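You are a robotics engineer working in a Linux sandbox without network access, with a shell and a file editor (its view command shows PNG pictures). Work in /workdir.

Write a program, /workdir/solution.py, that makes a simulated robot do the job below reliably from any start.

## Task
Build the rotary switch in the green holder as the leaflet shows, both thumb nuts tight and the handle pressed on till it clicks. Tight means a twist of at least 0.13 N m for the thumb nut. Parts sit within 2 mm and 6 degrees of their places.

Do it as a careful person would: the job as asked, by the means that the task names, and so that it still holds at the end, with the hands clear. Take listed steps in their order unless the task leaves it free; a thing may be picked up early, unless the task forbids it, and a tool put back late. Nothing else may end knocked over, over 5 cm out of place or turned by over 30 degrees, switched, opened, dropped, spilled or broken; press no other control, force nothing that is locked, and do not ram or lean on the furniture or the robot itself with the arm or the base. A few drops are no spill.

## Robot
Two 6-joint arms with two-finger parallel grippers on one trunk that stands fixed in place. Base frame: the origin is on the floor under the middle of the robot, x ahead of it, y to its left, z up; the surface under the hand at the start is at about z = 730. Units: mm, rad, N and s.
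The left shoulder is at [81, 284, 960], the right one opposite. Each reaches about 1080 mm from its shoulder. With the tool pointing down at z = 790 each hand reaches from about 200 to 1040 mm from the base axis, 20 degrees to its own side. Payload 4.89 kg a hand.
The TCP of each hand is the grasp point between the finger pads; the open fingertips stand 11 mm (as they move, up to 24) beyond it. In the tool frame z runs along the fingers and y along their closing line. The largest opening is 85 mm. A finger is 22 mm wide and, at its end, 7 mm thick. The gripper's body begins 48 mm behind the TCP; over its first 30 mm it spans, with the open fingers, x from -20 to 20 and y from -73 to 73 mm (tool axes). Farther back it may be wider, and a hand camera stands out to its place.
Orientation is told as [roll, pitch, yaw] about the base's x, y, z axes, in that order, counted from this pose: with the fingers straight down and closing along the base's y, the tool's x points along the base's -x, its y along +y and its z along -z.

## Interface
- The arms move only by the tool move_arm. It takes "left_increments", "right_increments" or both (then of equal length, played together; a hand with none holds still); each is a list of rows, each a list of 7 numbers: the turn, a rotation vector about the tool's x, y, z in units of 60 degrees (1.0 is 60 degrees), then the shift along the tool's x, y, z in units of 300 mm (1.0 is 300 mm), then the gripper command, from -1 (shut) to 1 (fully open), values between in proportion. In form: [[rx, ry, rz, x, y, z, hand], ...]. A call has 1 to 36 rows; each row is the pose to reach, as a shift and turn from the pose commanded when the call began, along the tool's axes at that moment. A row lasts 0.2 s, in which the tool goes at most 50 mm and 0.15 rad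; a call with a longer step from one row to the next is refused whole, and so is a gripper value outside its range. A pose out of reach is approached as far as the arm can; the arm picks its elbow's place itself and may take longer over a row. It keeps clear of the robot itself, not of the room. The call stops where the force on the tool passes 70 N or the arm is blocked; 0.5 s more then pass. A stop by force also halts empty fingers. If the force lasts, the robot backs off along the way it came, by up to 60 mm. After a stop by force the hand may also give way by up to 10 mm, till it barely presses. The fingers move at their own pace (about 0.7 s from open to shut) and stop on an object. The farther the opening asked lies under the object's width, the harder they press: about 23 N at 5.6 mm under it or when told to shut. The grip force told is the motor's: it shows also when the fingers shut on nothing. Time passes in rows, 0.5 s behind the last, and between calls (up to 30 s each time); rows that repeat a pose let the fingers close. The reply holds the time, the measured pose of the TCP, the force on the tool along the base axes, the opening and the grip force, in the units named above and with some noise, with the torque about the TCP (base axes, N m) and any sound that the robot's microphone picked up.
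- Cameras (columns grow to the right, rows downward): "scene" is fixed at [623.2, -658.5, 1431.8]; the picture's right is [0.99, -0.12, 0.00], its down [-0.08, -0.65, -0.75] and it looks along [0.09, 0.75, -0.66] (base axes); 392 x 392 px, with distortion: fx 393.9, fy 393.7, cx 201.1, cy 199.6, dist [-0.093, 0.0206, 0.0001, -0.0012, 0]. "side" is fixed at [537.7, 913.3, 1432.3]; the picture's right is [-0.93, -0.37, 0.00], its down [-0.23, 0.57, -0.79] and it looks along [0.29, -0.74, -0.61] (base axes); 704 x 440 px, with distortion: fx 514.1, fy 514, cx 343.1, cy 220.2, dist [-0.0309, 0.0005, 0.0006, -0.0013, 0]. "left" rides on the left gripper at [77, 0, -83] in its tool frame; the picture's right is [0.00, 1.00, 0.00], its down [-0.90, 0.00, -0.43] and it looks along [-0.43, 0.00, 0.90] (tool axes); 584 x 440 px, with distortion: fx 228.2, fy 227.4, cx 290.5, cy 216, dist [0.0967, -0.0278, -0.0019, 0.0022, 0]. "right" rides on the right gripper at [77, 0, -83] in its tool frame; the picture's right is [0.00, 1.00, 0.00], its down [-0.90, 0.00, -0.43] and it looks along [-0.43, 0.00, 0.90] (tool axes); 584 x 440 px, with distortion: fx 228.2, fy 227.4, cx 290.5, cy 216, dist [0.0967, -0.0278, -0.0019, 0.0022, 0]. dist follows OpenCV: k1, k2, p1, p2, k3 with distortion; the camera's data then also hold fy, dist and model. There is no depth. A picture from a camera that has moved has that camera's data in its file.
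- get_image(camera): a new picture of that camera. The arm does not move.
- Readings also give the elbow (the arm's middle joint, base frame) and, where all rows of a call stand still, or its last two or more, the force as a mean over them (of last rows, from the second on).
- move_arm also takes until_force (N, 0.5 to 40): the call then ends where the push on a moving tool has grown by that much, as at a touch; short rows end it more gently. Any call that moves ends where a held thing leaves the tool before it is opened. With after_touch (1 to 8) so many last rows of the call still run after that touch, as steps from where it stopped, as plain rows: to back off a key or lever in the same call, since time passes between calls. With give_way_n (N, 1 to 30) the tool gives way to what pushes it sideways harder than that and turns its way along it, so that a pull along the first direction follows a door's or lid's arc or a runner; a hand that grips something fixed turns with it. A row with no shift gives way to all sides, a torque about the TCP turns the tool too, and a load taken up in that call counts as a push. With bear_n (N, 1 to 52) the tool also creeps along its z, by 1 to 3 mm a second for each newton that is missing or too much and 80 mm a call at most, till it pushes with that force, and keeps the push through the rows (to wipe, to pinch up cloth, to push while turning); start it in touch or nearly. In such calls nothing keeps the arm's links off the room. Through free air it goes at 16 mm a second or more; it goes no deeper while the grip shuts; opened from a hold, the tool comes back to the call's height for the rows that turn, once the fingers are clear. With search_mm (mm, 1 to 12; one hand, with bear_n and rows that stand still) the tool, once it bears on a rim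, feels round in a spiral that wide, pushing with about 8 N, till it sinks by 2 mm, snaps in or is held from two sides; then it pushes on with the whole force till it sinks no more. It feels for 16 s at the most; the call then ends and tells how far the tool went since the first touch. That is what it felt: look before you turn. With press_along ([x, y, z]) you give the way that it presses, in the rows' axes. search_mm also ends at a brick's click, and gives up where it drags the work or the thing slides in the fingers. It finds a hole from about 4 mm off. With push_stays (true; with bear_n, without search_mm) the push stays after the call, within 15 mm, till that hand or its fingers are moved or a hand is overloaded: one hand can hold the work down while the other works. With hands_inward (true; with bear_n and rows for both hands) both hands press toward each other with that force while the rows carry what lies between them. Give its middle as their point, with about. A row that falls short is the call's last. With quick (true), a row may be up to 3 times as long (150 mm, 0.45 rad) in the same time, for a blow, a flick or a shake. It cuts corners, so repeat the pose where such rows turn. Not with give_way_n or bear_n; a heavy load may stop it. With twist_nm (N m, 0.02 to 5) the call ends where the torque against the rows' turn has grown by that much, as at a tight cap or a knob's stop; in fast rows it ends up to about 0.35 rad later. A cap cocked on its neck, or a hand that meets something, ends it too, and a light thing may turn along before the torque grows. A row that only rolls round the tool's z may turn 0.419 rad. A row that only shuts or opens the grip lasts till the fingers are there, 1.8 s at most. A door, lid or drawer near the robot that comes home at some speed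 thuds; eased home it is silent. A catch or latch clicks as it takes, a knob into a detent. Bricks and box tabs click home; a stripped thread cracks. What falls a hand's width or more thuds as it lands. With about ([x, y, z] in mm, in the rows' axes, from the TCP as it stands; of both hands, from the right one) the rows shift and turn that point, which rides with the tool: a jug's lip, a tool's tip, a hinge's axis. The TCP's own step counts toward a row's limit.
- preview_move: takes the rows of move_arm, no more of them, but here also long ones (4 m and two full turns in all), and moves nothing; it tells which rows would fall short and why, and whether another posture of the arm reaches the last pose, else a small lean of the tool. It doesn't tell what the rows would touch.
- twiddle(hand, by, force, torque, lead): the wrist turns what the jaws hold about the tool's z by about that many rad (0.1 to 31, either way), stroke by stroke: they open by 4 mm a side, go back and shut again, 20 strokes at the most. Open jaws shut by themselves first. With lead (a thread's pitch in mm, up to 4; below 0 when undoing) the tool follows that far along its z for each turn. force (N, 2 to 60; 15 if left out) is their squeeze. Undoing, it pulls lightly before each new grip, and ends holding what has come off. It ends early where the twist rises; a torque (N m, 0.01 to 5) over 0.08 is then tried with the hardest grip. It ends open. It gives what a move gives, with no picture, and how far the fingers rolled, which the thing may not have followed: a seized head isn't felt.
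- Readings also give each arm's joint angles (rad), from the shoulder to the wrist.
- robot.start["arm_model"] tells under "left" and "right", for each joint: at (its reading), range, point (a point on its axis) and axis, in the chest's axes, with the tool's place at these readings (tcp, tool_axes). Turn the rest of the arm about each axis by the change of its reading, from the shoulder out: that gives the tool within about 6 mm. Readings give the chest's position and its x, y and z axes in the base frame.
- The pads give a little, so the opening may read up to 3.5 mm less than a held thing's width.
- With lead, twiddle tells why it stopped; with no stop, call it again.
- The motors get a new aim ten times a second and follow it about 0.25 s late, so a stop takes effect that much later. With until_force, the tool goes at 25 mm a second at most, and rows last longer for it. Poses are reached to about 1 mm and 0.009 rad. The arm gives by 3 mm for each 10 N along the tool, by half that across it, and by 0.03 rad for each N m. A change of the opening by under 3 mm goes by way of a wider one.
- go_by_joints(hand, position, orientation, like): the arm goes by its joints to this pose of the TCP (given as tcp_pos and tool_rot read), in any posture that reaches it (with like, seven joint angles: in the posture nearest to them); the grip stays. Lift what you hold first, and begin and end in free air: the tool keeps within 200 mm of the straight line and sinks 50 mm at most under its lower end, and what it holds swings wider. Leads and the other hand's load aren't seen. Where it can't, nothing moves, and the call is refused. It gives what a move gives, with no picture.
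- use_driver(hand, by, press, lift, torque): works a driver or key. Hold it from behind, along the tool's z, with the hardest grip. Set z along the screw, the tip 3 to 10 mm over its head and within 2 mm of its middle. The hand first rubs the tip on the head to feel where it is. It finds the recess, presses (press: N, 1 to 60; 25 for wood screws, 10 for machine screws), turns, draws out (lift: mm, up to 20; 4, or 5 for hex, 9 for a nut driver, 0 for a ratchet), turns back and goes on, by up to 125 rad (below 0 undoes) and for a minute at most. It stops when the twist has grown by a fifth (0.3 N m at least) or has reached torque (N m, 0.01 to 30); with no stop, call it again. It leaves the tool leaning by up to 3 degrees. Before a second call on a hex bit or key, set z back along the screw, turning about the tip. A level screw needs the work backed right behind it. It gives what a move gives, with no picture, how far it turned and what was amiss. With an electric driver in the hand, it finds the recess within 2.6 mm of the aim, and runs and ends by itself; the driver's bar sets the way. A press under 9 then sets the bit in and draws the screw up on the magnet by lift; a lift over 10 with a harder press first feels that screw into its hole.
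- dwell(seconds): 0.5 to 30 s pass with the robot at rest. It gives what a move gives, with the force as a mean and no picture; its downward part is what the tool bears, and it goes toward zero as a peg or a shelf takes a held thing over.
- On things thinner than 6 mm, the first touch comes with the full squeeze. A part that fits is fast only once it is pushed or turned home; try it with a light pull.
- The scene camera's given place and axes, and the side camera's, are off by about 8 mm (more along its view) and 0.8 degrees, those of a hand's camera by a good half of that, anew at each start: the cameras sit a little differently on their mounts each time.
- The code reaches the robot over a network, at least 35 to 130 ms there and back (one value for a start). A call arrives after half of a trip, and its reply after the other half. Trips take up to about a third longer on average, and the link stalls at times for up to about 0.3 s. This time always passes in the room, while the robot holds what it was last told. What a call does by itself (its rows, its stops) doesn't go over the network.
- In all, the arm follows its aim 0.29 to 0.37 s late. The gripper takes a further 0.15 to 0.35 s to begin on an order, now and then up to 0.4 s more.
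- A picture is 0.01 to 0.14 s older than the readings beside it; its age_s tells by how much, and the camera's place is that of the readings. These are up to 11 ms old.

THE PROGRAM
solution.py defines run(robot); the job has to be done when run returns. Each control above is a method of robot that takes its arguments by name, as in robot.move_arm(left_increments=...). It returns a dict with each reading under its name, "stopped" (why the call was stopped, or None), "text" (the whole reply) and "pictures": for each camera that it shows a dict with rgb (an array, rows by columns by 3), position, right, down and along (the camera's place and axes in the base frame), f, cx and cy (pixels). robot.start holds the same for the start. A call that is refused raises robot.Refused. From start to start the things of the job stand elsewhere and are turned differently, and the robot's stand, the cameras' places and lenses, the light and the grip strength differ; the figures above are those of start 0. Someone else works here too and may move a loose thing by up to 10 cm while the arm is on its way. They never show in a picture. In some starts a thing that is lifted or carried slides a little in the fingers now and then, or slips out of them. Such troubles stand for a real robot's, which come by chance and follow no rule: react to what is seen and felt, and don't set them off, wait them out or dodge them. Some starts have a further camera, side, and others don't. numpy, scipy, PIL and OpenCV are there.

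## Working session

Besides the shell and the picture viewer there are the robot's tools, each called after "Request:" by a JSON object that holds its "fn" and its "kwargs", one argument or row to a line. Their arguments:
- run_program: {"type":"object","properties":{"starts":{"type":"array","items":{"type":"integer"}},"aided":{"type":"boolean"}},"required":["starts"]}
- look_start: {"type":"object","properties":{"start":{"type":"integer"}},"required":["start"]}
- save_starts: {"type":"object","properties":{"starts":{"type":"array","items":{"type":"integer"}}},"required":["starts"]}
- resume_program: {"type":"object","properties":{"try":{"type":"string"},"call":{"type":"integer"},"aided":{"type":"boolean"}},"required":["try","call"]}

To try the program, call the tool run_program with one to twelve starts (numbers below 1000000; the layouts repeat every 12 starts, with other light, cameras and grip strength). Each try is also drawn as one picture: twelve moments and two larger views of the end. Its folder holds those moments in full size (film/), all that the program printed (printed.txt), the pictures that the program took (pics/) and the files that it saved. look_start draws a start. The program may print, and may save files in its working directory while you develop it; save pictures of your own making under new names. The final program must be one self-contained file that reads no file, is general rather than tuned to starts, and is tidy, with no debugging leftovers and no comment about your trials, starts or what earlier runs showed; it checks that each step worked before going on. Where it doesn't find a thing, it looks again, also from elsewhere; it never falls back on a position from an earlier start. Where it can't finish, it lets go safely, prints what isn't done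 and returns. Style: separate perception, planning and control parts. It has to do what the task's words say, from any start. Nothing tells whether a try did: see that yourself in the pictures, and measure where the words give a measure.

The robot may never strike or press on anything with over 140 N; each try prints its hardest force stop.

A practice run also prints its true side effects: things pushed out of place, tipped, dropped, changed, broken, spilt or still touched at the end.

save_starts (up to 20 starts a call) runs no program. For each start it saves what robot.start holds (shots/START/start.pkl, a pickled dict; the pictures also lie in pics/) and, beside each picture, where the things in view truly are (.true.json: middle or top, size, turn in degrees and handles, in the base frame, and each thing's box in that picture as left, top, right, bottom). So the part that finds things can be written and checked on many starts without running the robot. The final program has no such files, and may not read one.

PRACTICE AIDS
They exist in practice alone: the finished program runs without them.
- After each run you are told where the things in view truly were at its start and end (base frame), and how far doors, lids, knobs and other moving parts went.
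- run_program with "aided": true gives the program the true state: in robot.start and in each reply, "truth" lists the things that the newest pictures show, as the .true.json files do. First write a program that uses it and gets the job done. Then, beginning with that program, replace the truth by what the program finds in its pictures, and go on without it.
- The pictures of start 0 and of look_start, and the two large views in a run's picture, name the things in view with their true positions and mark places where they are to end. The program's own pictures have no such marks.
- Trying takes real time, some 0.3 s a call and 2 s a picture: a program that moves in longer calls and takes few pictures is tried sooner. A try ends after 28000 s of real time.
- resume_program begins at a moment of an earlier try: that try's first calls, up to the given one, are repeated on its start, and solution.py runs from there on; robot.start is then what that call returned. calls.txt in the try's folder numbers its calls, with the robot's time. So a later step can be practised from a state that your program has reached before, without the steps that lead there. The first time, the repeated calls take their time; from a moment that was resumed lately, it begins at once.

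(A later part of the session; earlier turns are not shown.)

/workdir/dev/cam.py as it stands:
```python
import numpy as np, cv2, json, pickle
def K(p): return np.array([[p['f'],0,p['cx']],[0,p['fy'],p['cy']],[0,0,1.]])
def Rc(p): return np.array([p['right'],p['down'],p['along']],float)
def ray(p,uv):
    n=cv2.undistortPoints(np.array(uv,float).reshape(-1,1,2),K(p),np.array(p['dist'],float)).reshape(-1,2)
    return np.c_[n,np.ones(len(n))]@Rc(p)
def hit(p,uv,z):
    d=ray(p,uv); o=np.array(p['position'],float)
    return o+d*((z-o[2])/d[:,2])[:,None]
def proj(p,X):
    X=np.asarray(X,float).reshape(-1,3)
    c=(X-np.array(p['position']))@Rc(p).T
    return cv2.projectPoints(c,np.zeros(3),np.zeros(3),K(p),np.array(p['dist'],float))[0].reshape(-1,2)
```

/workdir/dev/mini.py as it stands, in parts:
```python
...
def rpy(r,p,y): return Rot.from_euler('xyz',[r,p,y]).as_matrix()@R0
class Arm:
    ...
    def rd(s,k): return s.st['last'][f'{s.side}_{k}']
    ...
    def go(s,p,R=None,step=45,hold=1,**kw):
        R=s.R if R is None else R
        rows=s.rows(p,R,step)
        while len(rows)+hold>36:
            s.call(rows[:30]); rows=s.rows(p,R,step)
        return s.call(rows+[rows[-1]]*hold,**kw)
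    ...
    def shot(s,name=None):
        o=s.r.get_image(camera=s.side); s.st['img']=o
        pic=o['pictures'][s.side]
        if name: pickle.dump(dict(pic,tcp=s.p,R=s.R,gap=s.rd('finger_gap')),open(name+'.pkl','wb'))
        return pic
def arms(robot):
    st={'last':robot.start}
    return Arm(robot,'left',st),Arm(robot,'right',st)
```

View /workdir/tmp/a.png

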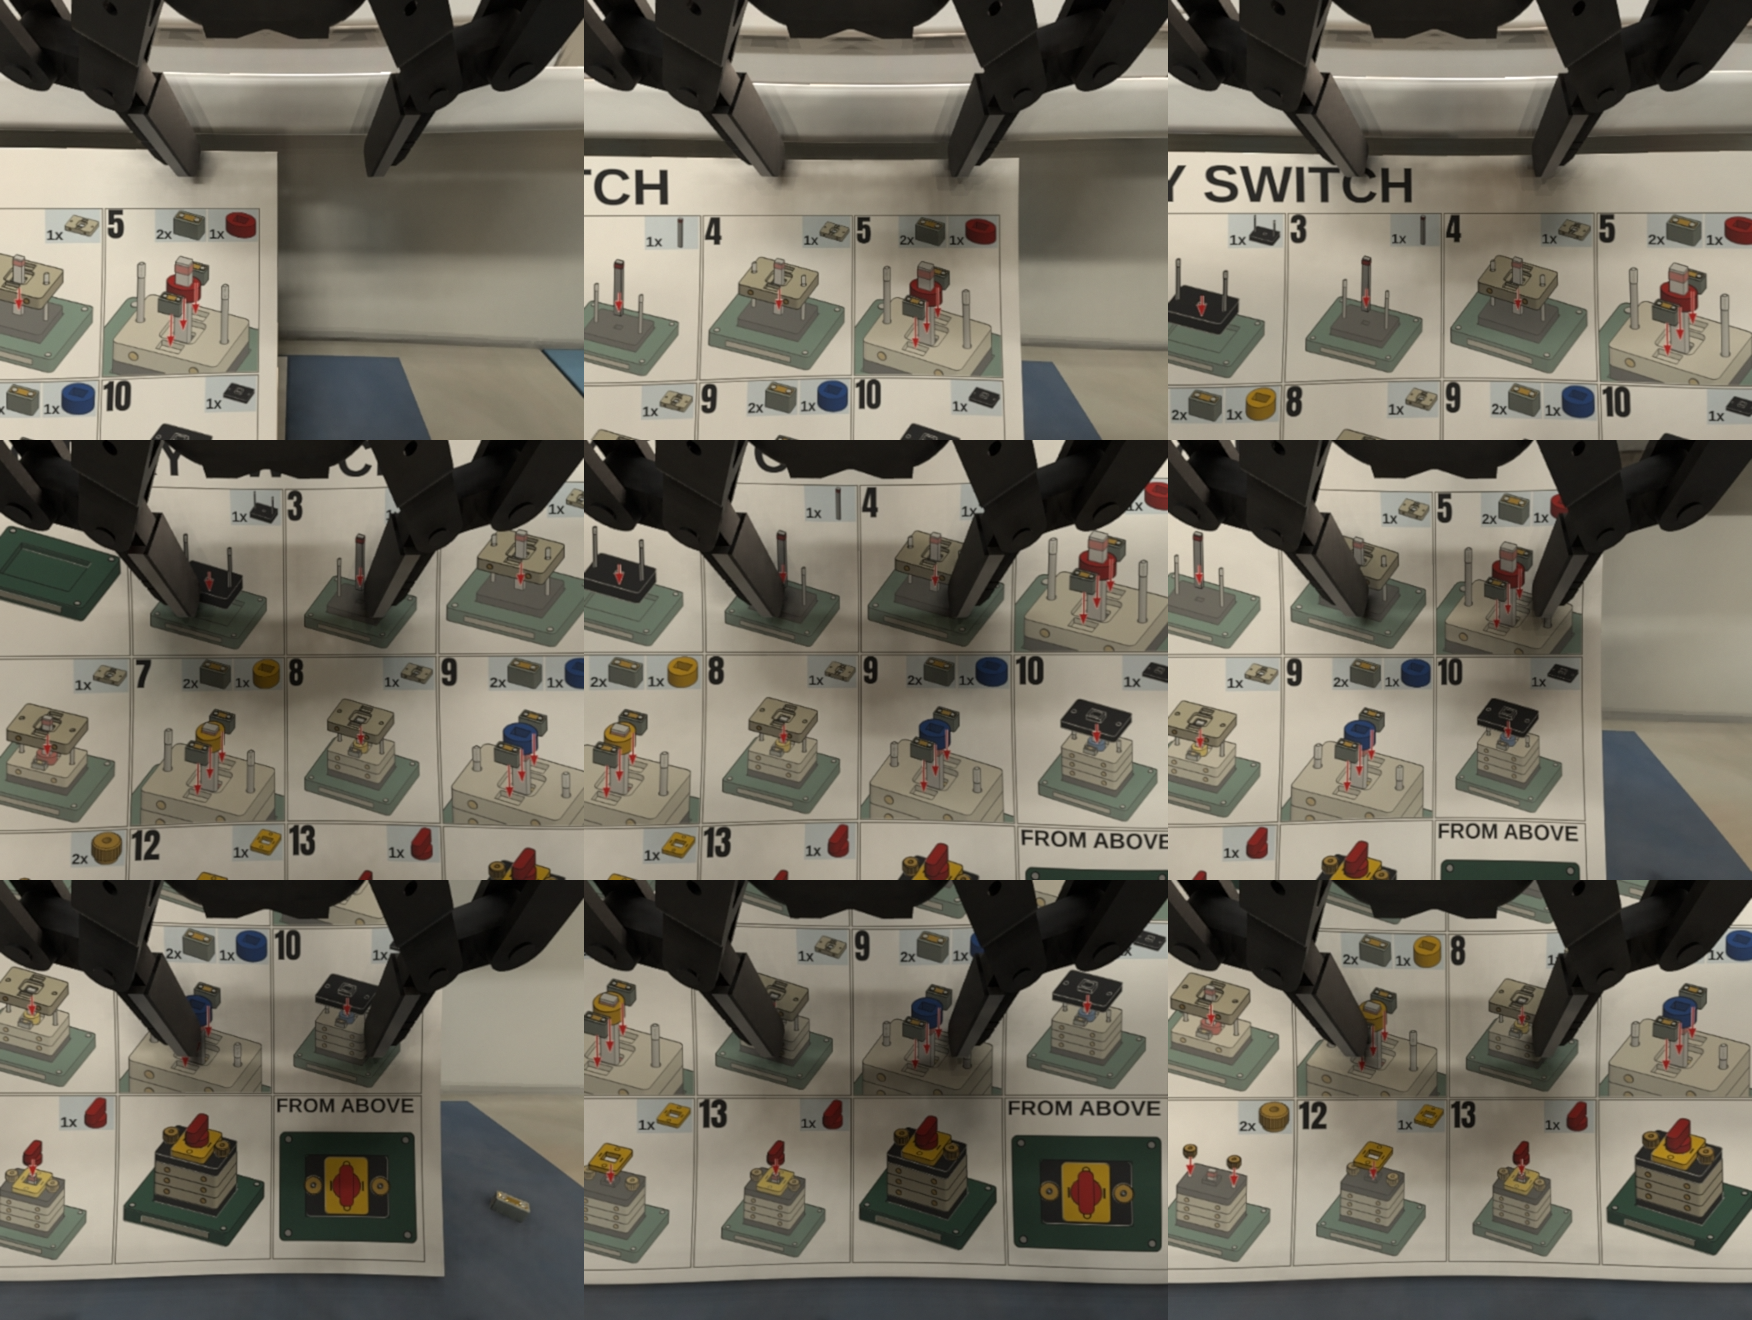

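```bash
cd /workdir; python3 -c "
import pickle,cv2,numpy as np
def g(k,x0,y0,w=160,h=170):
    p=pickle.load(open(f'runs/004_start2/leaf{k}.pkl','rb'))
    im=p['rgb'][::-1,::-1,::-1][y0:y0+h,x0:x0+w]
    im=np.clip(im*1.35,0,255).astype(np.uint8)
    return cv2.resize(im,None,fx=3.6,fy=3.6,interpolation=cv2.INTER_CUBIC)
a=np.hstack([g(1,115,210),g(1,268,210),g(6,128,215)])
b=np.hstack([g(7,272,215),g(11,115,215),g(11,270,215)])
cv2.imwrite('tmp/a.png',np.vstack([a,b]))
"

```

```text
(no output)
```

View /workdir/tmp/a.png

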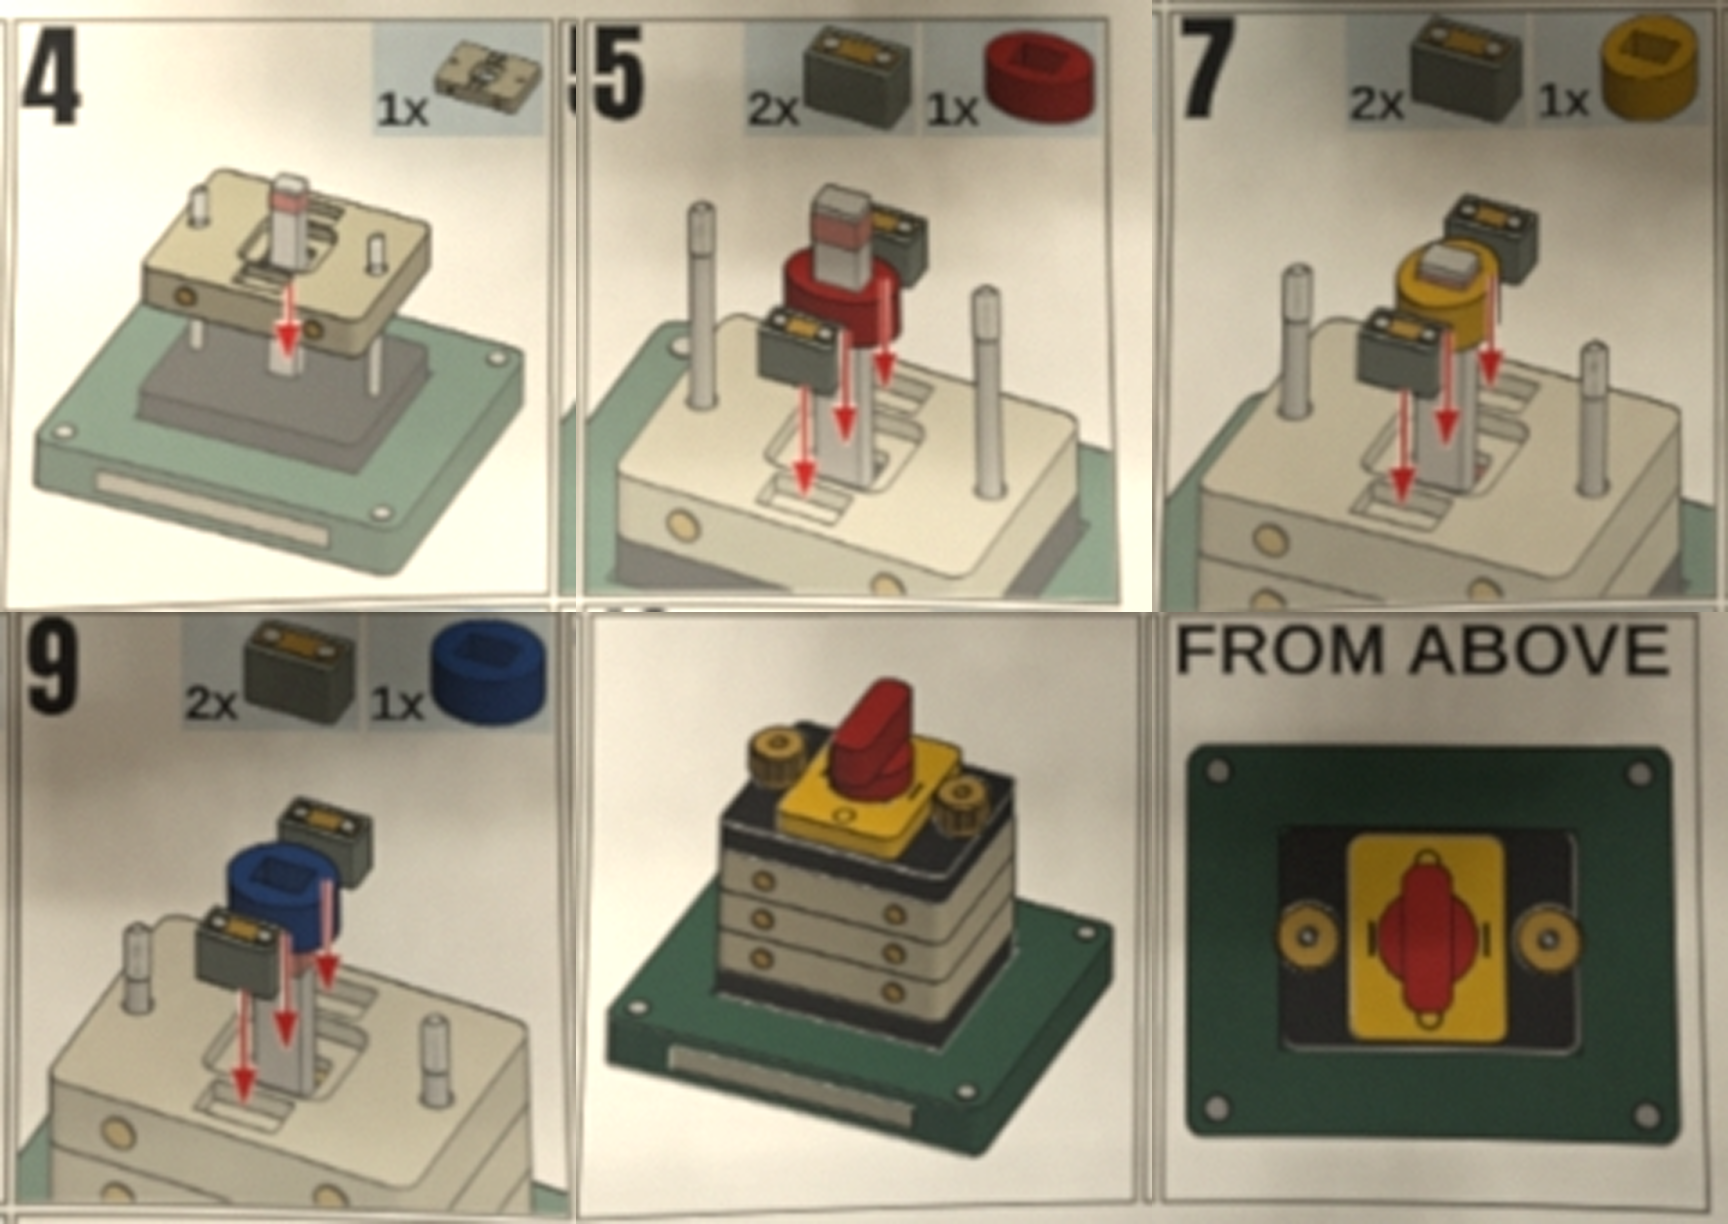

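```bash
cd /workdir; python3 -c "
import sys; sys.path.insert(0,'dev')
from cam import *
for i in range(12):
    s=pickle.load(open(f'shots/{i}/start.pkl','rb'))
    for c in ('left','right'):
        p=s['pictures'][c]
        R0=np.diag([-1.,1,-1])
        print(i,c,np.round(R0.T@(p['position']-np.array(s[c+'_tcp_pos'])),1),np.round(p['right'],4),np.round(p['along'],4),p['f'],p['fy'],p['cx'],p['cy'],p['dist'], s[c+'_tool_rot'])
s=pickle.load(open('shots/2/start.pkl','rb'))
xs=np.arange(300,1000,1.);ys=np.arange(-500,600,1.)
X,Y=np.meshgrid(xs[::-1],ys[::-1],indexing='ij')
out=[]
for c in ('side','scene'):
    p=s['pictures'][c]
    uv=proj(p,np.stack([X,Y,X*0+735],-1)).reshape(X.shape+(2,)).astype(np.float32)
    out.append(cv2.remap(p['rgb'][:,:,::-1],uv[...,0],uv[...,1],cv2.INTER_CUBIC))
cv2.imwrite('tmp/a.png',np.vstack(out))
"

```

```text
0 left [ 77.    0.3 -82.8] [1.e-03 1.e+00 4.e-04] [ 4.300e-01 -1.000e-04 -9.028e-01] 228.2 227.4 290.5 216.0 [ 0.0967 -0.0278 -0.0019  0.0022  0.    ] [0.0, 0.0, 0.0]
0 right [ 76.4   0.8 -82.4] [0.0013 1.     0.0014] [ 4.304e-01  7.000e-04 -9.026e-01] 228.2 227.4 290.5 216.0 [ 0.0967 -0.0278 -0.0019  0.0022  0.    ] [0.0, 0.0, 0.0]
1 left [ 76.9   0.2 -82.8] [1.5e-03 1.0e+00 4.0e-04] [ 4.304e-01 -2.000e-04 -9.026e-01] 228.2 227.4 290.5 216.0 [ 0.0967 -0.0278 -0.0019  0.0022  0.    ] [0.0, 0.0, 0.0]
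1 right [ 76.5  -0.3 -83. ] [1.3e-03 1.0e+00 8.0e-04] [ 4.304e-01  2.000e-04 -9.027e-01] 228.2 227.4 290.5 216.0 [ 0.0967 -0.0278 -0.0019  0.0022  0.    ] [0.0, 0.0, 0.0]
2 left [ 76.7   0.5 -82.8] [3.e-04 1.e+00 4.e-04] [ 4.296e-01  3.000e-04 -9.031e-01] 228.2 227.4 290.5 216.0 [ 0.0967 -0.0278 -0.0019  0.0022  0.    ] [0.0, 0.0, 0.0]
2 right [ 76.2   0.6 -82.6] [-1.e-04  1.e+00 -1.e-04] [ 4.297e-01 -1.000e-04 -9.030e-01] 228.2 227.4 290.5 216.0 [ 0.0967 -0.0278 -0.0019  0.0022  0.    ] [0.0, 0.0, 0.0]
3 left [ 77.1  -0.2 -82.8] [2.e-04 1.e+00 2.e-03] [ 0.4303  0.0018 -0.9027] 228.2 227.4 290.5 216.0 [ 0.0967 -0.0278 -0.0019  0.0022  0.    ] [0.0, 0.0, 0.0]
3 right [ 78.1  -0.2 -83.1] [1.0e-04 1.0e+00 2.2e-03] [ 0.4306  0.002  -0.9026] 228.2 227.4 290.5 216.0 [ 0.0967 -0.0278 -0.0019  0.0022  0.    ] [0.0, 0.0, 0.0]
4 left [ 76.9  -0.4 -82.8] [ 2.6e-03  1.0e+00 -3.0e-04] [ 0.4295 -0.0014 -0.9031] 228.2 227.4 290.5 216.0 [ 0.0967 -0.0278 -0.0019  0.0022  0.    ] [0.0, 0.0, 0.0]
4 right [ 77.9   0.2 -82.7] [ 2.4e-03  1.0e+00 -3.0e-04] [ 0.4297 -0.0014 -0.9029] 228.2 227.4 290.5 216.0 [ 0.0967 -0.0278 -0.0019  0.0022  0.    ] [0.0, 0.0, 0.0]
5 left [ 77.   -0.4 -82.8] [ 1.e-03  1.e+00 -6.e-04] [ 0.4297 -0.001  -0.903 ] 228.2 227.4 290.5 216.0 [ 0.0967 -0.0278 -0.0019  0.0022  0.    ] [0.0, 0.0, 0.0]
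5 right [ 77.8  -0.5 -82.6] [ 9.e-04  1.e+00 -6.e-04] [ 0.4299 -0.001  -0.9029] 228.2 227.4 290.5 216.0 [ 0.0967 -0.0278 -0.0019  0.0022  0.    ] [0.0, 0.0, 0.0]
6 left [ 76.3   0.1 -82.8] [ 1.5e-03  1.0e+00 -2.0e-04] [ 4.299e-01 -8.000e-04 -9.029e-01] 228.2 227.4 290.5 216.0 [ 0.0967 -0.0278 -0.0019  0.0022  0.    ] [0.0, 0.0, 0.0]
6 right [ 75.5  -1.2 -80.1] [2.e-03 1.e+00 1.e-04] [ 4.296e-01 -8.000e-04 -9.030e-01] 228.2 227.4 290.5 216.0 [ 0.0967 -0.0278 -0.0019  0.0022  0.    ] [0.0, 0.0, 0.0]
7 left [ 77.1   0.6 -82.6] [-4.e-04  1.e+00 -2.e-04] [ 0.4322  0.     -0.9018] 228.2 227.4 290.5 216.0 [ 0.0967 -0.0278 -0.0019  0.0022  0.    ] [0.0, 0.0, 0.0]
7 right [ 75.9   0.8 -82.5] [1.e-04 1.e+00 1.e-04] [ 0.4327  0.     -0.9016] 228.2 227.4 290.5 216.0 [ 0.0967 -0.0278 -0.0019  0.0022  0.    ] [0.0, 0.0, 0.0]
8 left [ 77.   -0.1 -82.5] [ 1.e-03  1.e+00 -1.e-04] [ 4.309e-01 -6.000e-04 -9.024e-01] 228.2 227.4 290.5 216.0 [ 0.0967 -0.0278 -0.0019  0.0022  0.    ] [0.0, 0.0, 0.0]
8 right [ 78.7   0.4 -81.9] [8.e-04 1.e+00 0.e+00] [ 4.301e-01 -3.000e-04 -9.028e-01] 228.2 227.4 290.5 216.0 [ 0.0967 -0.0278 -0.0019  0.0022  0.    ] [0.0, 0.0, 0.0]
9 left [ 76.7   0.1 -82.9] [ 0.0022  1.     -0.0021] [ 0.4301 -0.0029 -0.9028] 228.2 227.4 290.5 216.0 [ 0.0967 -0.0278 -0.0019  0.0022  0.    ] [0.0, 0.0, 0.0]
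9 right [ 75.9  -0.7 -82.8] [ 0.0026  1.     -0.002 ] [ 0.4298 -0.003  -0.9029] 228.2 227.4 290.5 216.0 [ 0.0967 -0.0278 -0.0019  0.0022  0.    ] [0.0, 0.0, 0.0]
10 left [ 77.1  -0.1 -82.7] [ 2.2e-03  1.0e+00 -4.0e-04] [ 0.43   -0.0013 -0.9028] 228.2 227.4 290.5 216.0 [ 0.0967 -0.0278 -0.0019  0.0022  0.    ] [0.0, 0.0, 0.0]
10 right [ 77.4   0.4 -83.1] [ 1.9e-03  1.0e+00 -4.0e-04] [ 0.4299 -0.0011 -0.9029] 228.2 227.4 290.5 216.0 [ 0.0967 -0.0278 -0.0019  0.0022  0.    ] [0.0, 0.0, 0.0]
11 left [ 77.    0.3 -82.8] [1.1e-03 1.0e+00 2.0e-04] [ 4.306e-01 -2.000e-04 -9.026e-01] 228.2 227.4 290.5 216.0 [ 0.0967 -0.0278 -0.0019  0.0022  0.    ] [0.0, 0.0, 0.0]
11 right [ 75.8   0.4 -82.6] [1.4e-03 1.0e+00 2.0e-04] [ 4.307e-01 -4.000e-04 -9.025e-01] 228.2 227.4 290.5 216.0 [ 0.0967 -0.0278 -0.0019  0.0022  0.    ] [0.0, 0.0, 0.0]
```

View /workdir/tmp/a.png

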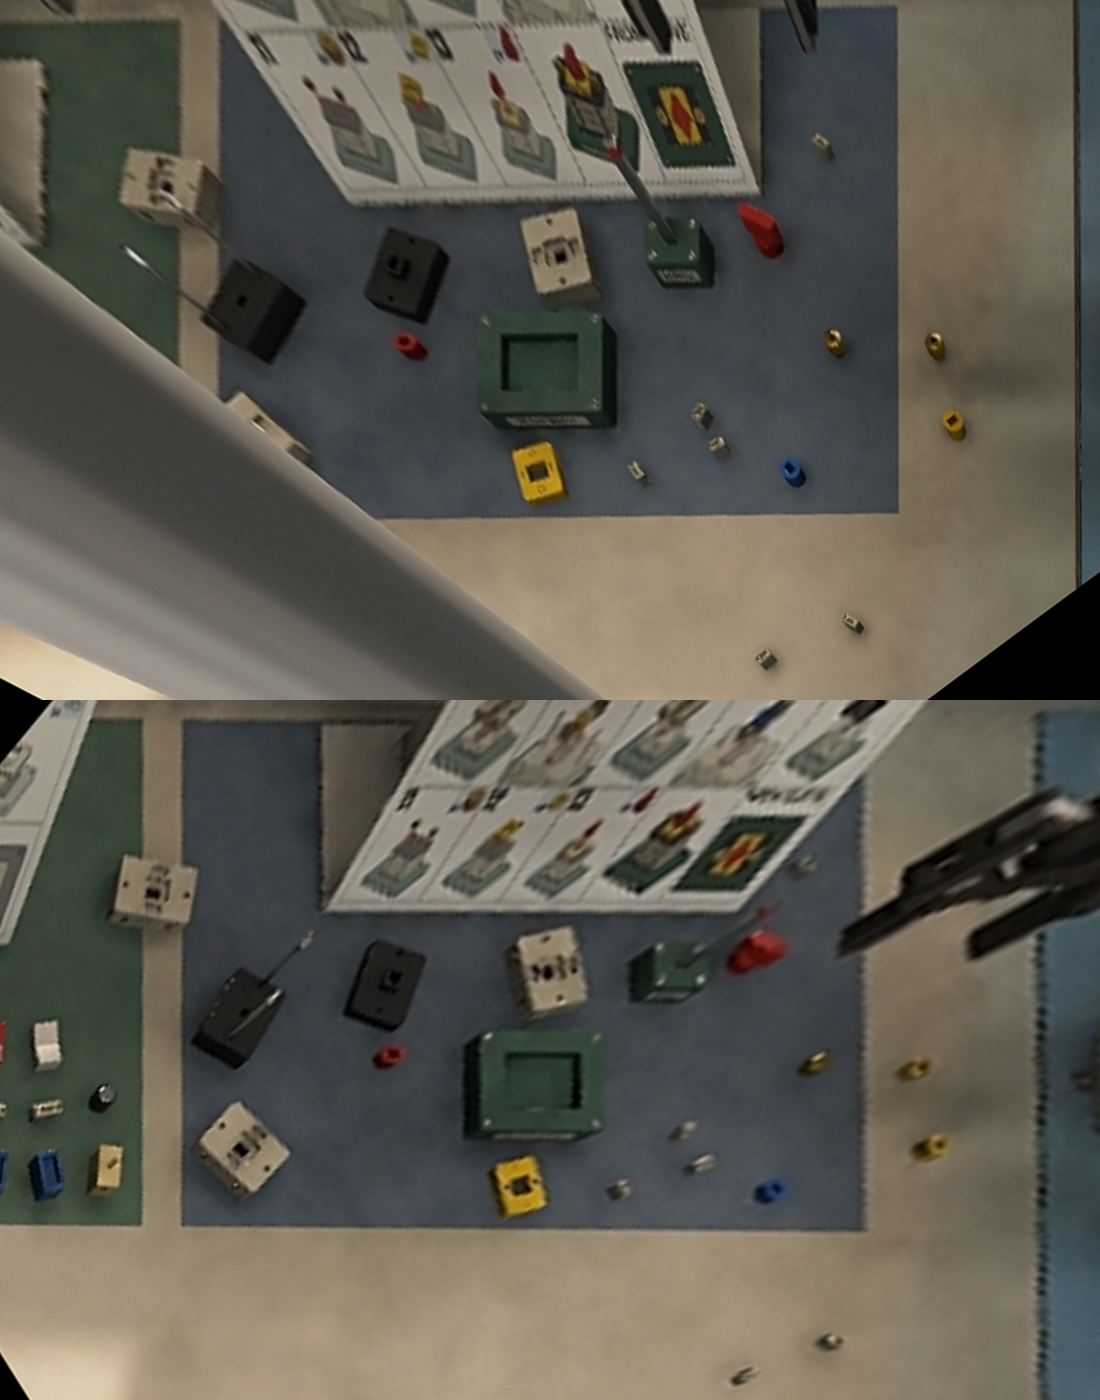

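```bash
cd /workdir; cat > dev/e2.py <<'EOF'
CAM=np.array([77,0,-83.])
def view_pose(target,yaw,pitch,off_nadir,h):
    R=Rot.from_euler('z',yaw,degrees=True).as_matrix()@rpy(0,-np.radians(pitch),0)
    u=np.array([np.cos(np.radians(yaw)),np.sin(np.radians(yaw)),0])
    c=np.array(target,float)+[0,0,h]-u*h*np.tan(np.radians(off_nadir))
    return c-R@CAM,R
OBS=[(755,-80,12,822),(755,-80,35,756),(706,354,40,811),(765,-160,28,765),(645,60,80,748)]
def safe(p,R):
    pts=[[x,y,z] for x in (-11,11) for y in (-50,-42,42,50) for z in (11,-10)]+[[x,y,z] for x in (-20,0,20) for y in np.linspace(-73,73,13) for z in (-25,-48,-78)]+[[x,y,z] for x in (60,105) for y in(-25,0,25) for z in (-65,-100)]
    W=p+np.array(pts)@R.T
    if W[:,2].min()<753: return False
    for x,y,r,t in OBS:
        if ((np.hypot(W[:,0]-x,W[:,1]-y)<r+15)&(W[:,2]<t+8)).any(): return False
    if (W[:,0]>820+(W[:,2]-730)*0.577).any(): return False
    return True
def tour(A,name,target,views):
    for i,(yaw,pitch,off,h) in enumerate(views):
        while True:
            p,R=view_pose(target,yaw,pitch,off,h)
            if safe(p,R): break
            h+=5
        A.go([*A.p[:2],max(880,A.p[2])])
        A.go([*p[:2],max(880,p[2])],R)
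        o=A.go(p,R,hold=2)
        pic=A.shot(f'{name}_{i}')
        print(name,i,h,np.round(A.p-p,1),np.round(A.R.T@(pic['position']-A.p),1),o['stopped'],'reach' in o['text'],flush=True)
def run(robot):
    L,Rr=arms(robot)
    L.go([500,450,1050])
    V=lambda ys:[v for y in ys for v in ((y,12,0,85),(y,32,38,58))]
    tour(Rr,'bridge',(384,-251,738),V((-31,59)))
    tour(Rr,'ycam',(583,-354,738),V((-54,36)))
    tour(Rr,'nut',(660,-330,738),V((0,-90)))
    tour(Rr,'bcam',(537,-190,738),V((-47,43)))
    tour(Rr,'handle',(765,-160,750),V((-20,-70,-130)))
    tour(Rr,'spindle',(755,-80,815),[(0,12,0,85),(0,32,45,50),(-90,32,45,50),(0,50,75,22),(90,50,75,22)])
    Rr.go([*Rr.p[:2],950]); Rr.go([500,-450,1000],rpy(0,0,0))
    tour(L,'deck',(573,352,745),V((-44,46,136)))
    tour(L,'rcam',(670,199,738),V((-90,0)))
    tour(L,'mark',(540,67,738),V((-75,15)))
    tour(L,'holder',(645,60,745),[(0,0,0,130),(90,0,0,130),(-90,0,0,130),(0,25,35,85),(90,25,35,85)])
    tour(L,'front',(743,202,742),V((-19,71,-109)))
    tour(L,'rear',(706,354,760),[(-30,0,0,140),(60,0,0,140),(60,35,50,70),(-30,35,50,70),(60,50,70,35)])
    L.go([*L.p[:2],950]); L.go([600,150,950],rpy(0,0,0))
    Rv=Rot.from_euler('z',90,degrees=True).as_matrix()@rpy(0,-np.radians(64.5),0)
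    Rr.go(np.array([600,-130,1010])-Rv@CAM,Rv)
    for k,(yaw,g) in enumerate(((0,1),(0,-1),(90,-1),(90,-0.5),(90,0.3),(90,1))):
        L.g=g; L.go([600,150,950],rpy(0,0,np.radians(yaw)),hold=6); print(L.p,L.rd('finger_gap'),L.rd('tool_rot'))
        Rr.shot(f'grip_{k}')
EOF
cat dev/mini.py dev/e2.py > solution.py
```

```text
(no output)
```

Request:
{"fn": "run_program", "kwargs": {
  "starts": [2]
}}

```text
start 2: the program ran to its end; ended at 342 s after 246 calls; force stops 0; side effects: none; picture: runs/005_start2/film.png
truly, at the start (base frame, mm): rear plate middle [706.0, 354.0, 771.0], turned 150.0 degrees; flat spindle middle [755.0, -80.0, 778.0], turned -90.0 degrees; contact deck middle [573.0, 352.0, 737.0], turned 46.0 degrees; red cam middle [670.0, 199.0, 735.0], turned 89.0 degrees; contact bridge middle [563.0, -116.0, 735.0], turned -67.0 degrees; contact bridge middle [349.0, -163.0, 735.0], turned -50.0 degrees; contact deck middle [755.0, 41.0, 737.0], turned 13.0 degrees; yellow cam middle [583.0, -354.0, 735.0], turned 126.0 degrees; contact bridge middle [866.0, -223.0, 735.0], turned 52.0 degrees; contact bridge middle [595.0, -100.0, 735.0], turned 151.0 degrees; contact deck middle [831.0, 441.0, 737.0], turned 80.0 degrees; blue cam middle [537.0, -190.0, 735.0], turned 43.0 degrees; contact bridge middle [384.0, -251.0, 735.0], turned 59.0 degrees; contact bridge middle [537.0, -35.0, 735.0], turned -147.0 degrees; front plate middle [743.0, 202.0, 738.0], turned 161.0 degrees; marking plate middle [540.0, 67.0, 734.0], turned -75.0 degrees
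truly, at the end (base frame, mm): rear plate middle [706.0, 354.0, 771.0], turned 150.0 degrees; flat spindle middle [755.0, -80.0, 778.0], turned -90.0 degrees; contact deck middle [573.0, 352.0, 737.0], turned 46.0 degrees; red cam middle [670.0, 199.0, 735.0], turned 89.0 degrees; contact bridge middle [563.0, -116.0, 735.0], turned -67.0 degrees; contact bridge middle [349.0, -163.0, 735.0], turned -50.0 degrees; contact deck middle [755.0, 41.0, 737.0], turned 13.0 degrees; yellow cam middle [583.0, -354.0, 735.0], turned 126.0 degrees; contact bridge middle [866.0, -223.0, 735.0], turned 52.0 degrees; contact bridge middle [595.0, -100.0, 735.0], turned 151.0 degrees; contact deck middle [831.0, 441.0, 737.0], turned 80.0 degrees; blue cam middle [537.0, -190.0, 735.0], turned 43.0 degrees; contact bridge middle [384.0, -251.0, 735.0], turned 59.0 degrees; contact bridge middle [537.0, -35.0, 735.0], turned -147.0 degrees; front plate middle [743.0, 202.0, 738.0], turned 161.0 degrees; marking plate middle [540.0, 67.0, 734.0], turned -75.0 degrees
  1.2 -83. ] None False
handle 4 85 [-2.7 -0.2  0.2] [ 78.2   0.2 -82.9] None False
handle 5 58 [-0.4  1.7 -3.5] [ 78.2   0.3 -83.5] None False
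spindle 0 85 [-0.2 -0.8 -0.7] [ 75.7   0.8 -82.6] None False
spindle 1 50 [-0.4  1.1 -0.8] [ 76.1   0.5 -82.4] None False
spindle 2 50 [ 0.7 -0.7 -0. ] [ 77.6   1.  -83.2] None False
spindle 3 22 [ 0.   1.3 -3. ] [ 76.4   0.2 -82.2] None False
spindle 4 22 [-1.3 -0.8  0.2] [ 76.7  -1.1 -82.2] None False
deck 0 155 [ 0.7 -1.1 -3.9] [ 77.1   0.2 -82.9] None False
deck 1 83 [-1.1 -1.8 -1.3] [ 77.6   0.1 -83. ] None False
deck 2 155 [ 1.  -3.4  1.1] [ 76.7   0.2 -82.7] None False
deck 3 83 [ 0.  -0.2 -0.2] [ 76.5   0.  -82.5] None False
deck 4 90 [-1.9  2.3  0.5] [ 77.    0.  -82.6] None False
deck 5 58 [-0.4 -2.2 -1.3] [ 76.6  -0.1 -82.8] None False
rcam 0 100 [-104.   208.9  105.6] [ 77.1  -0.4 -82.6] None True
rcam 1 63 [-101.2  176.3  108. ] [ 77.   -0.2 -82.8] None True
rcam 2 95 [-2.2  0.4 -1.2] [ 76.9   0.3 -82.8] None False
rcam 3 63 [0.3 0.8 3.8] [ 77.    0.7 -82.9] None False
mark 0 100 [ 1.7 -2.9  1.1] [ 77.6   0.2 -82.8] None False
mark 1 63 [-0.9 -3.2  1. ] [ 77.2  -0.1 -83.1] None False
mark 2 100 [-2.4 -1.2  2.2] [ 76.8   0.4 -82.7] None False
mark 3 63 [ 1.9 -2.1 -0.7] [ 77.3   0.3 -82.7] None False
holder 0 130 [2.9 1.4 0.8] [ 77.    0.3 -82.7] None False
holder 1 130 [-1.7  0.4  0.1] [ 76.6   0.  -82.9] None False
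holder 2 130 [-0.5 96.3 89.2] [ 76.8  -0.3 -83. ] None True
holder 3 85 [0.2 0.3 0.6] [ 76.8   0.1 -82.7] None False
holder 4 85 [ 4.4  1.8 -3. ] [ 76.5  -0.3 -82.5] None False
front 0 130 [-2.  -0.1  2.8] [ 77.4   0.4 -83.1] None False
front 1 58 [-0.5  2.2  1. ] [ 77.2   0.1 -83.1] None False
front 2 155 [-0.2  0.9 -1.7] [ 76.3   0.2 -82.7] None False
front 3 58 [ 2.7  0.6 -0.6] [ 76.8   0.3 -82.5] None False
front 4 95 [ 26.1  78.4 108.7] [ 77.2  -0.1 -82.5] None True
front 5 58 [ 17.3  52.9 108.9] [ 76.8  -0.9 -82.8] None True
rear 0 140 [ -31.9 -119.    63.4] [ 76.8  -0.3 -82.7] None True
rear 1 140 [0.7 2.4 2.8] [ 76.4   0.  -82.4] None False
rear 2 100 [ 1.8 -1.2  1.2] [ 76.8   0.1 -82.5] None False
rear 3 100 [ 0.3 -0.2  0.7] [ 77.5   0.1 -82.8] None False
rear 4 55 [0.1 0.5 0.5] [ 76.8   0.4 -82.6] None False
[601.6 150.7 949.5] 85.0 [-0.005, 0.0, 0.004]
[599.7 149.5 949.8] 0.2 [0.002, 0.004, -0.005]
[600.7 149.  949.5] 0.2 [0.0, -0.002, 1.569]
[598.9 150.  949.4] 20.8 [0.0, -0.002, 1.569]
[599.8 150.8 949.4] 56.1 [-0.005, 0.005, 1.569]
[600.9 149.1 949.9] 84.7 [0.0, -0.002, 1.578]
```

```bash
cd /workdir; head -30 runs/005_start2/printed.txt; cat > dev/sheet.py <<'EOF'
import sys,pickle,cv2,numpy as np
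sys.path.insert(0,'/workdir/dev')
from cam import *
def virt(p,target,size_mm=40,px=440,gain=1.3):
    """a virtual pinhole view centred on the target, upright"""
    o=np.array(p['position']); a=np.array(target,float)-o; D=np.linalg.norm(a); a/=D
    r=-np.array(p['right']); r=r-a*(r@a); r/=np.linalg.norm(r); d=np.cross(a,r)
    g=(np.arange(px)-px/2+.5)*size_mm/px
    P=np.array(target)+g[None,:,None]*r+g[:,None,None]*d
    uv=proj(p,P).reshape(px,px,2).astype(np.float32)
    im=cv2.remap(p['rgb'][:,:,::-1],uv[...,0],uv[...,1],cv2.INTER_CUBIC)
    return np.clip(im*gain,0,255).astype(np.uint8)
def grid(ims,n):
    h=max(i.shape[0] for i in ims); w=max(i.shape[1] for i in ims)
    ims=[np.pad(i,((0,h-i.shape[0]),(0,w-i.shape[1]),(0,0))) for i in ims]
    while len(ims)%n: ims.append(np.zeros_like(ims[0]))
    return np.vstack([np.hstack(ims[i:i+n]) for i in range(0,len(ims),n)])
def L(run,n): return pickle.load(open(f'/workdir/runs/{run}/{n}.pkl','rb'))
EOF
python3 -c "
import sys; sys.path.insert(0,'dev')
from sheet import *
r='005_start2'
ims=[]
for n,t in (('bridge',(384,-251,738)),('ycam',(583,-354,738)),('nut',(660,-330,738)),('bcam',(537,-190,738))):
    ims+=[virt(L(r,f'{n}_{i}'),t,46,400) for i in range(4)]
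cv2.imwrite('tmp/a.png',grid(ims,4))
"

```

```text
bridge 0 95 [-3.2  0.4 -1.1] [ 76.3   0.9 -82.7] None False
bridge 1 63 [0.3 0.7 0.4] [ 76.7   1.3 -82.4] None False
bridge 2 95 [-0.3 -3.5 -1.2] [ 75.5  -1.1 -82.4] None False
bridge 3 63 [-0.4  1.1 -2.1] [ 76.1  -0.6 -82.3] None False
ycam 0 95 [-2.   1.7  3.1] [ 76.8   1.1 -82.8] None False
ycam 1 63 [ 0.3 -0.3 -0. ] [ 77.    1.5 -82.3] None False
ycam 2 95 [-2.3  2.   2. ] [ 75.9   0.1 -82.2] None False
ycam 3 63 [1.7 0.7 0.2] [ 75.9  -0.2 -81.9] None False
nut 0 95 [-0.9 -0.6  3.2] [ 76.1   0.8 -82.4] None False
nut 1 63 [-3.2 -1.7 -1.5] [ 76.4   0.9 -82.3] None False
nut 2 95 [ 2.6  3.  -0. ] [ 77.9   0.9 -82.4] None False
nut 3 63 [-2.4  0.9  1.9] [ 78.    1.2 -82.8] None False
bcam 0 95 [ 0.9 -1.2 -0.5] [ 76.8   1.1 -82.5] None False
bcam 1 63 [2.7 0.5 0.9] [ 77.1   1.2 -82.5] None False
bcam 2 95 [2.2 1.9 1.7] [ 75.8   0.1 -82.7] None False
bcam 3 63 [1.4 3.2 4.4] [ 76.   -0.1 -81.9] None False
handle 0 160 [ 1.2  2.2 -0.2] [ 76.2   1.1 -82.4] None False
handle 1 68 [ 0.7  1.5 -1.5] [ 76.2   1.1 -82.3] None False
handle 2 105 [-1.2 -0.1 -1.2] [ 77.1   1.6 -82.8] None False
handle 3 113 [1.9 2.9 0.7] [ 77.5   1.2 -83. ] None False
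handle 4 85 [-2.7 -0.2  0.2] [ 78.2   0.2 -82.9] None False
handle 5 58 [-0.4  1.7 -3.5] [ 78.2   0.3 -83.5] None False
spindle 0 85 [-0.2 -0.8 -0.7] [ 75.7   0.8 -82.6] None False
spindle 1 50 [-0.4  1.1 -0.8] [ 76.1   0.5 -82.4] None False
spindle 2 50 [ 0.7 -0.7 -0. ] [ 77.6   1.  -83.2] None False
spindle 3 22 [ 0.   1.3 -3. ] [ 76.4   0.2 -82.2] None False
spindle 4 22 [-1.3 -0.8  0.2] [ 76.7  -1.1 -82.2] None False
deck 0 155 [ 0.7 -1.1 -3.9] [ 77.1   0.2 -82.9] None False
deck 1 83 [-1.1 -1.8 -1.3] [ 77.6   0.1 -83. ] None False
deck 2 155 [ 1.  -3.4  1.1] [ 76.7   0.2 -82.7] None False
```

View /workdir/tmp/a.png

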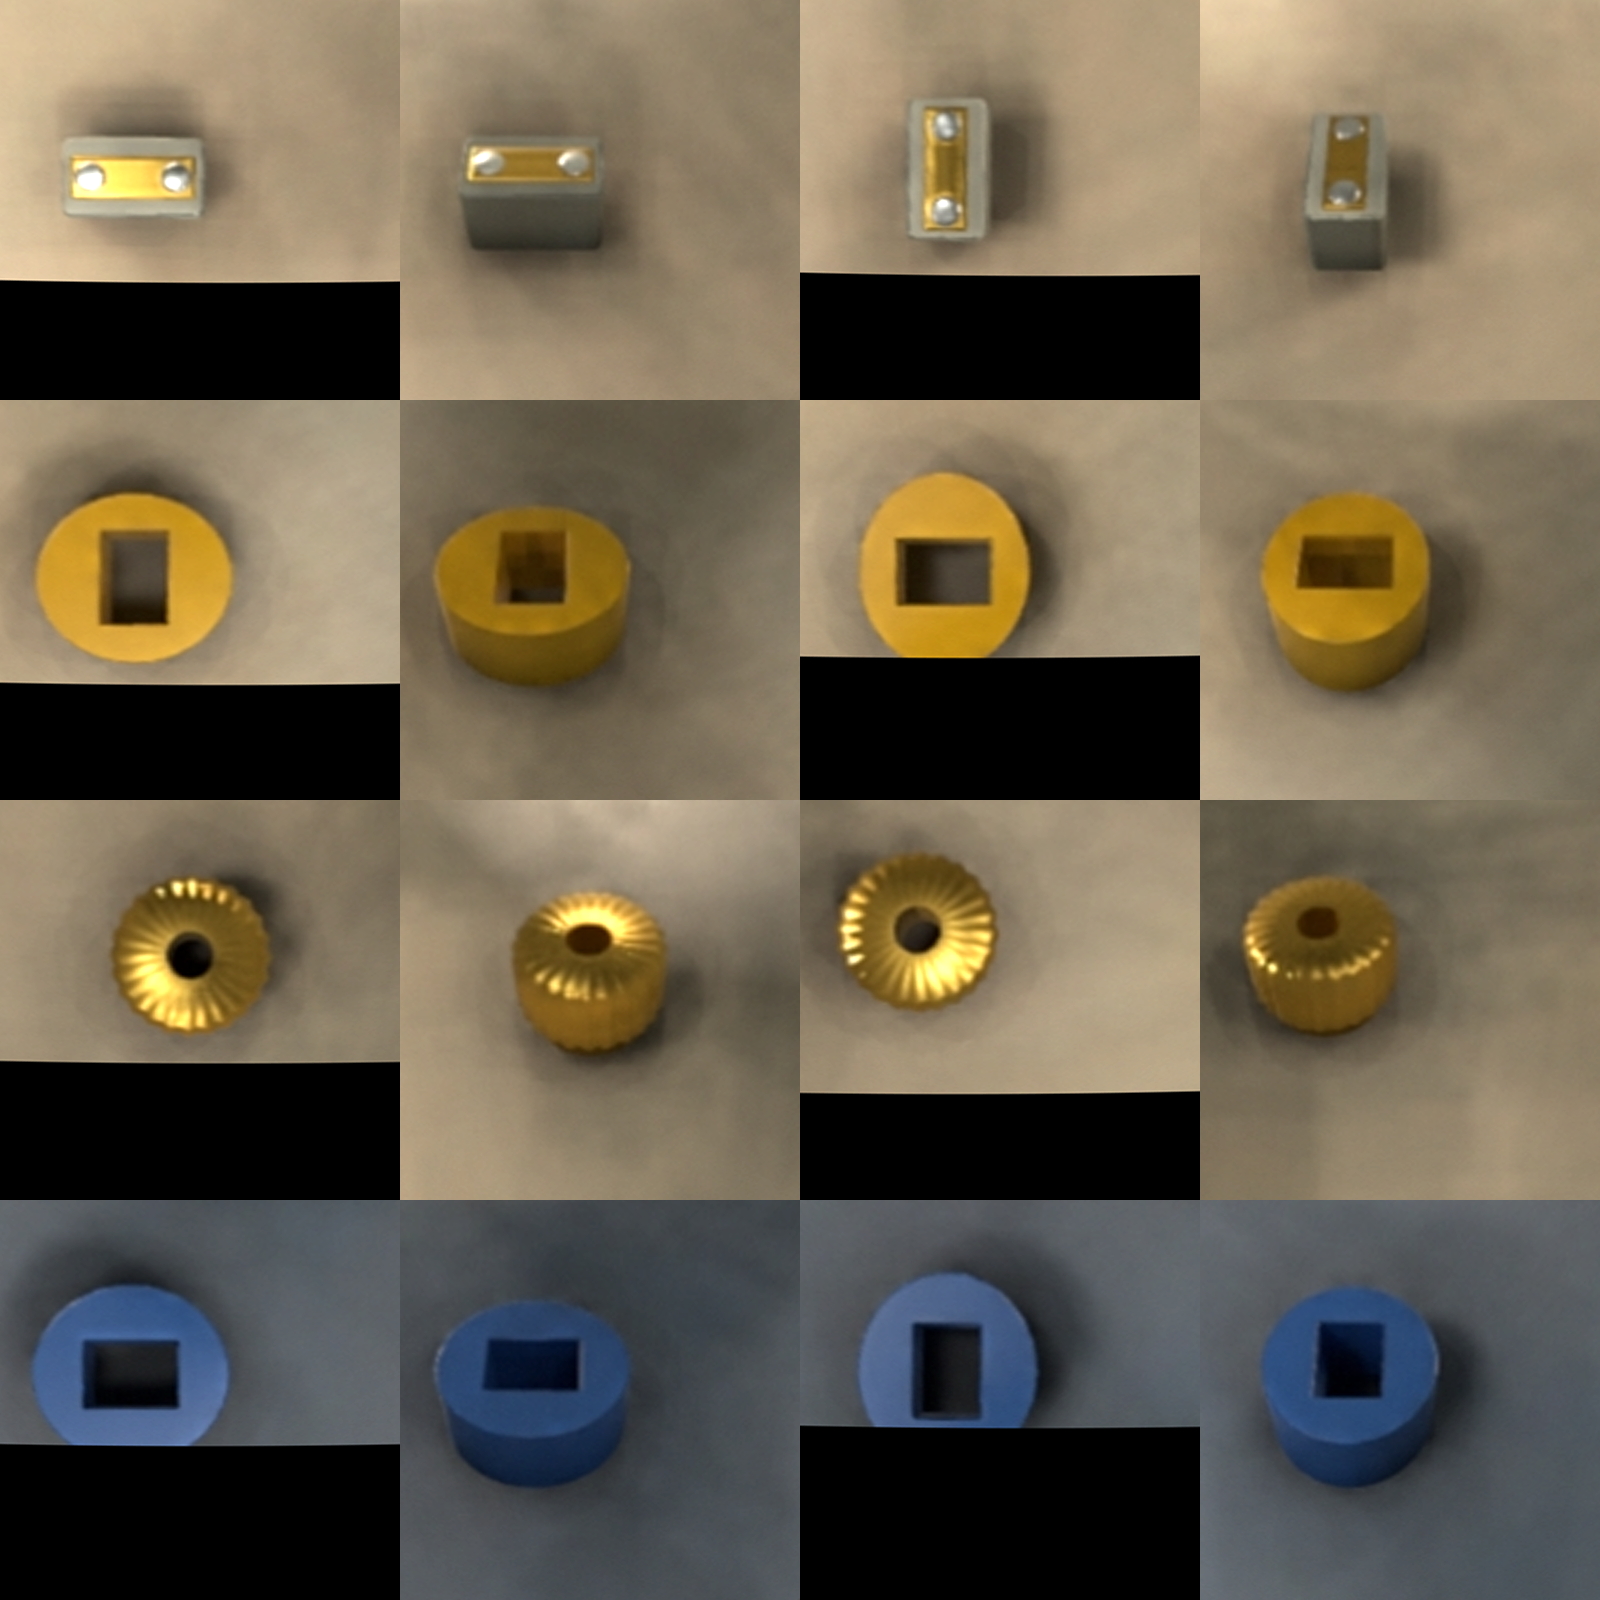

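```bash
cd /workdir; python3 -c "
import sys; sys.path.insert(0,'dev')
from sheet import *
r='005_start2'
ims=[]
ims+=[virt(L(r,f'deck_{i}'),(573,352,745),100,520) for i in (0,1,3,4,5)]
ims+=[virt(L(r,f'front_{i}'),(743,202,742),100,520,2.2) for i in (0,1,3)]
ims+=[virt(L(r,f'mark_{i}'),(540,67,738),75,520) for i in (2,)]
cv2.imwrite('tmp/a.png',grid(ims,3))
ims=[]
ims+=[virt(L(r,f'handle_{i}'),(765,-160,750),70,400) for i in (0,1,2,4,5)]
ims+=[virt(L(r,f'spindle_{i}'),(755,-80,812),45,400) for i in (0,1,2,3,4)]
ims+=[virt(L(r,f'rcam_{i}'),(670,199,738),46,400) for i in (2,3)]
ims+=[virt(L(r,f'mark_{i}'),(540,67,738),75,400) for i in (1,3)]
ims+=[virt(L(r,f'rear_{i}'),(706,354,775),130,400,2) for i in (1,2)]
cv2.imwrite('tmp/b.png',grid(ims,4))
"

```

```text
(no output)
```

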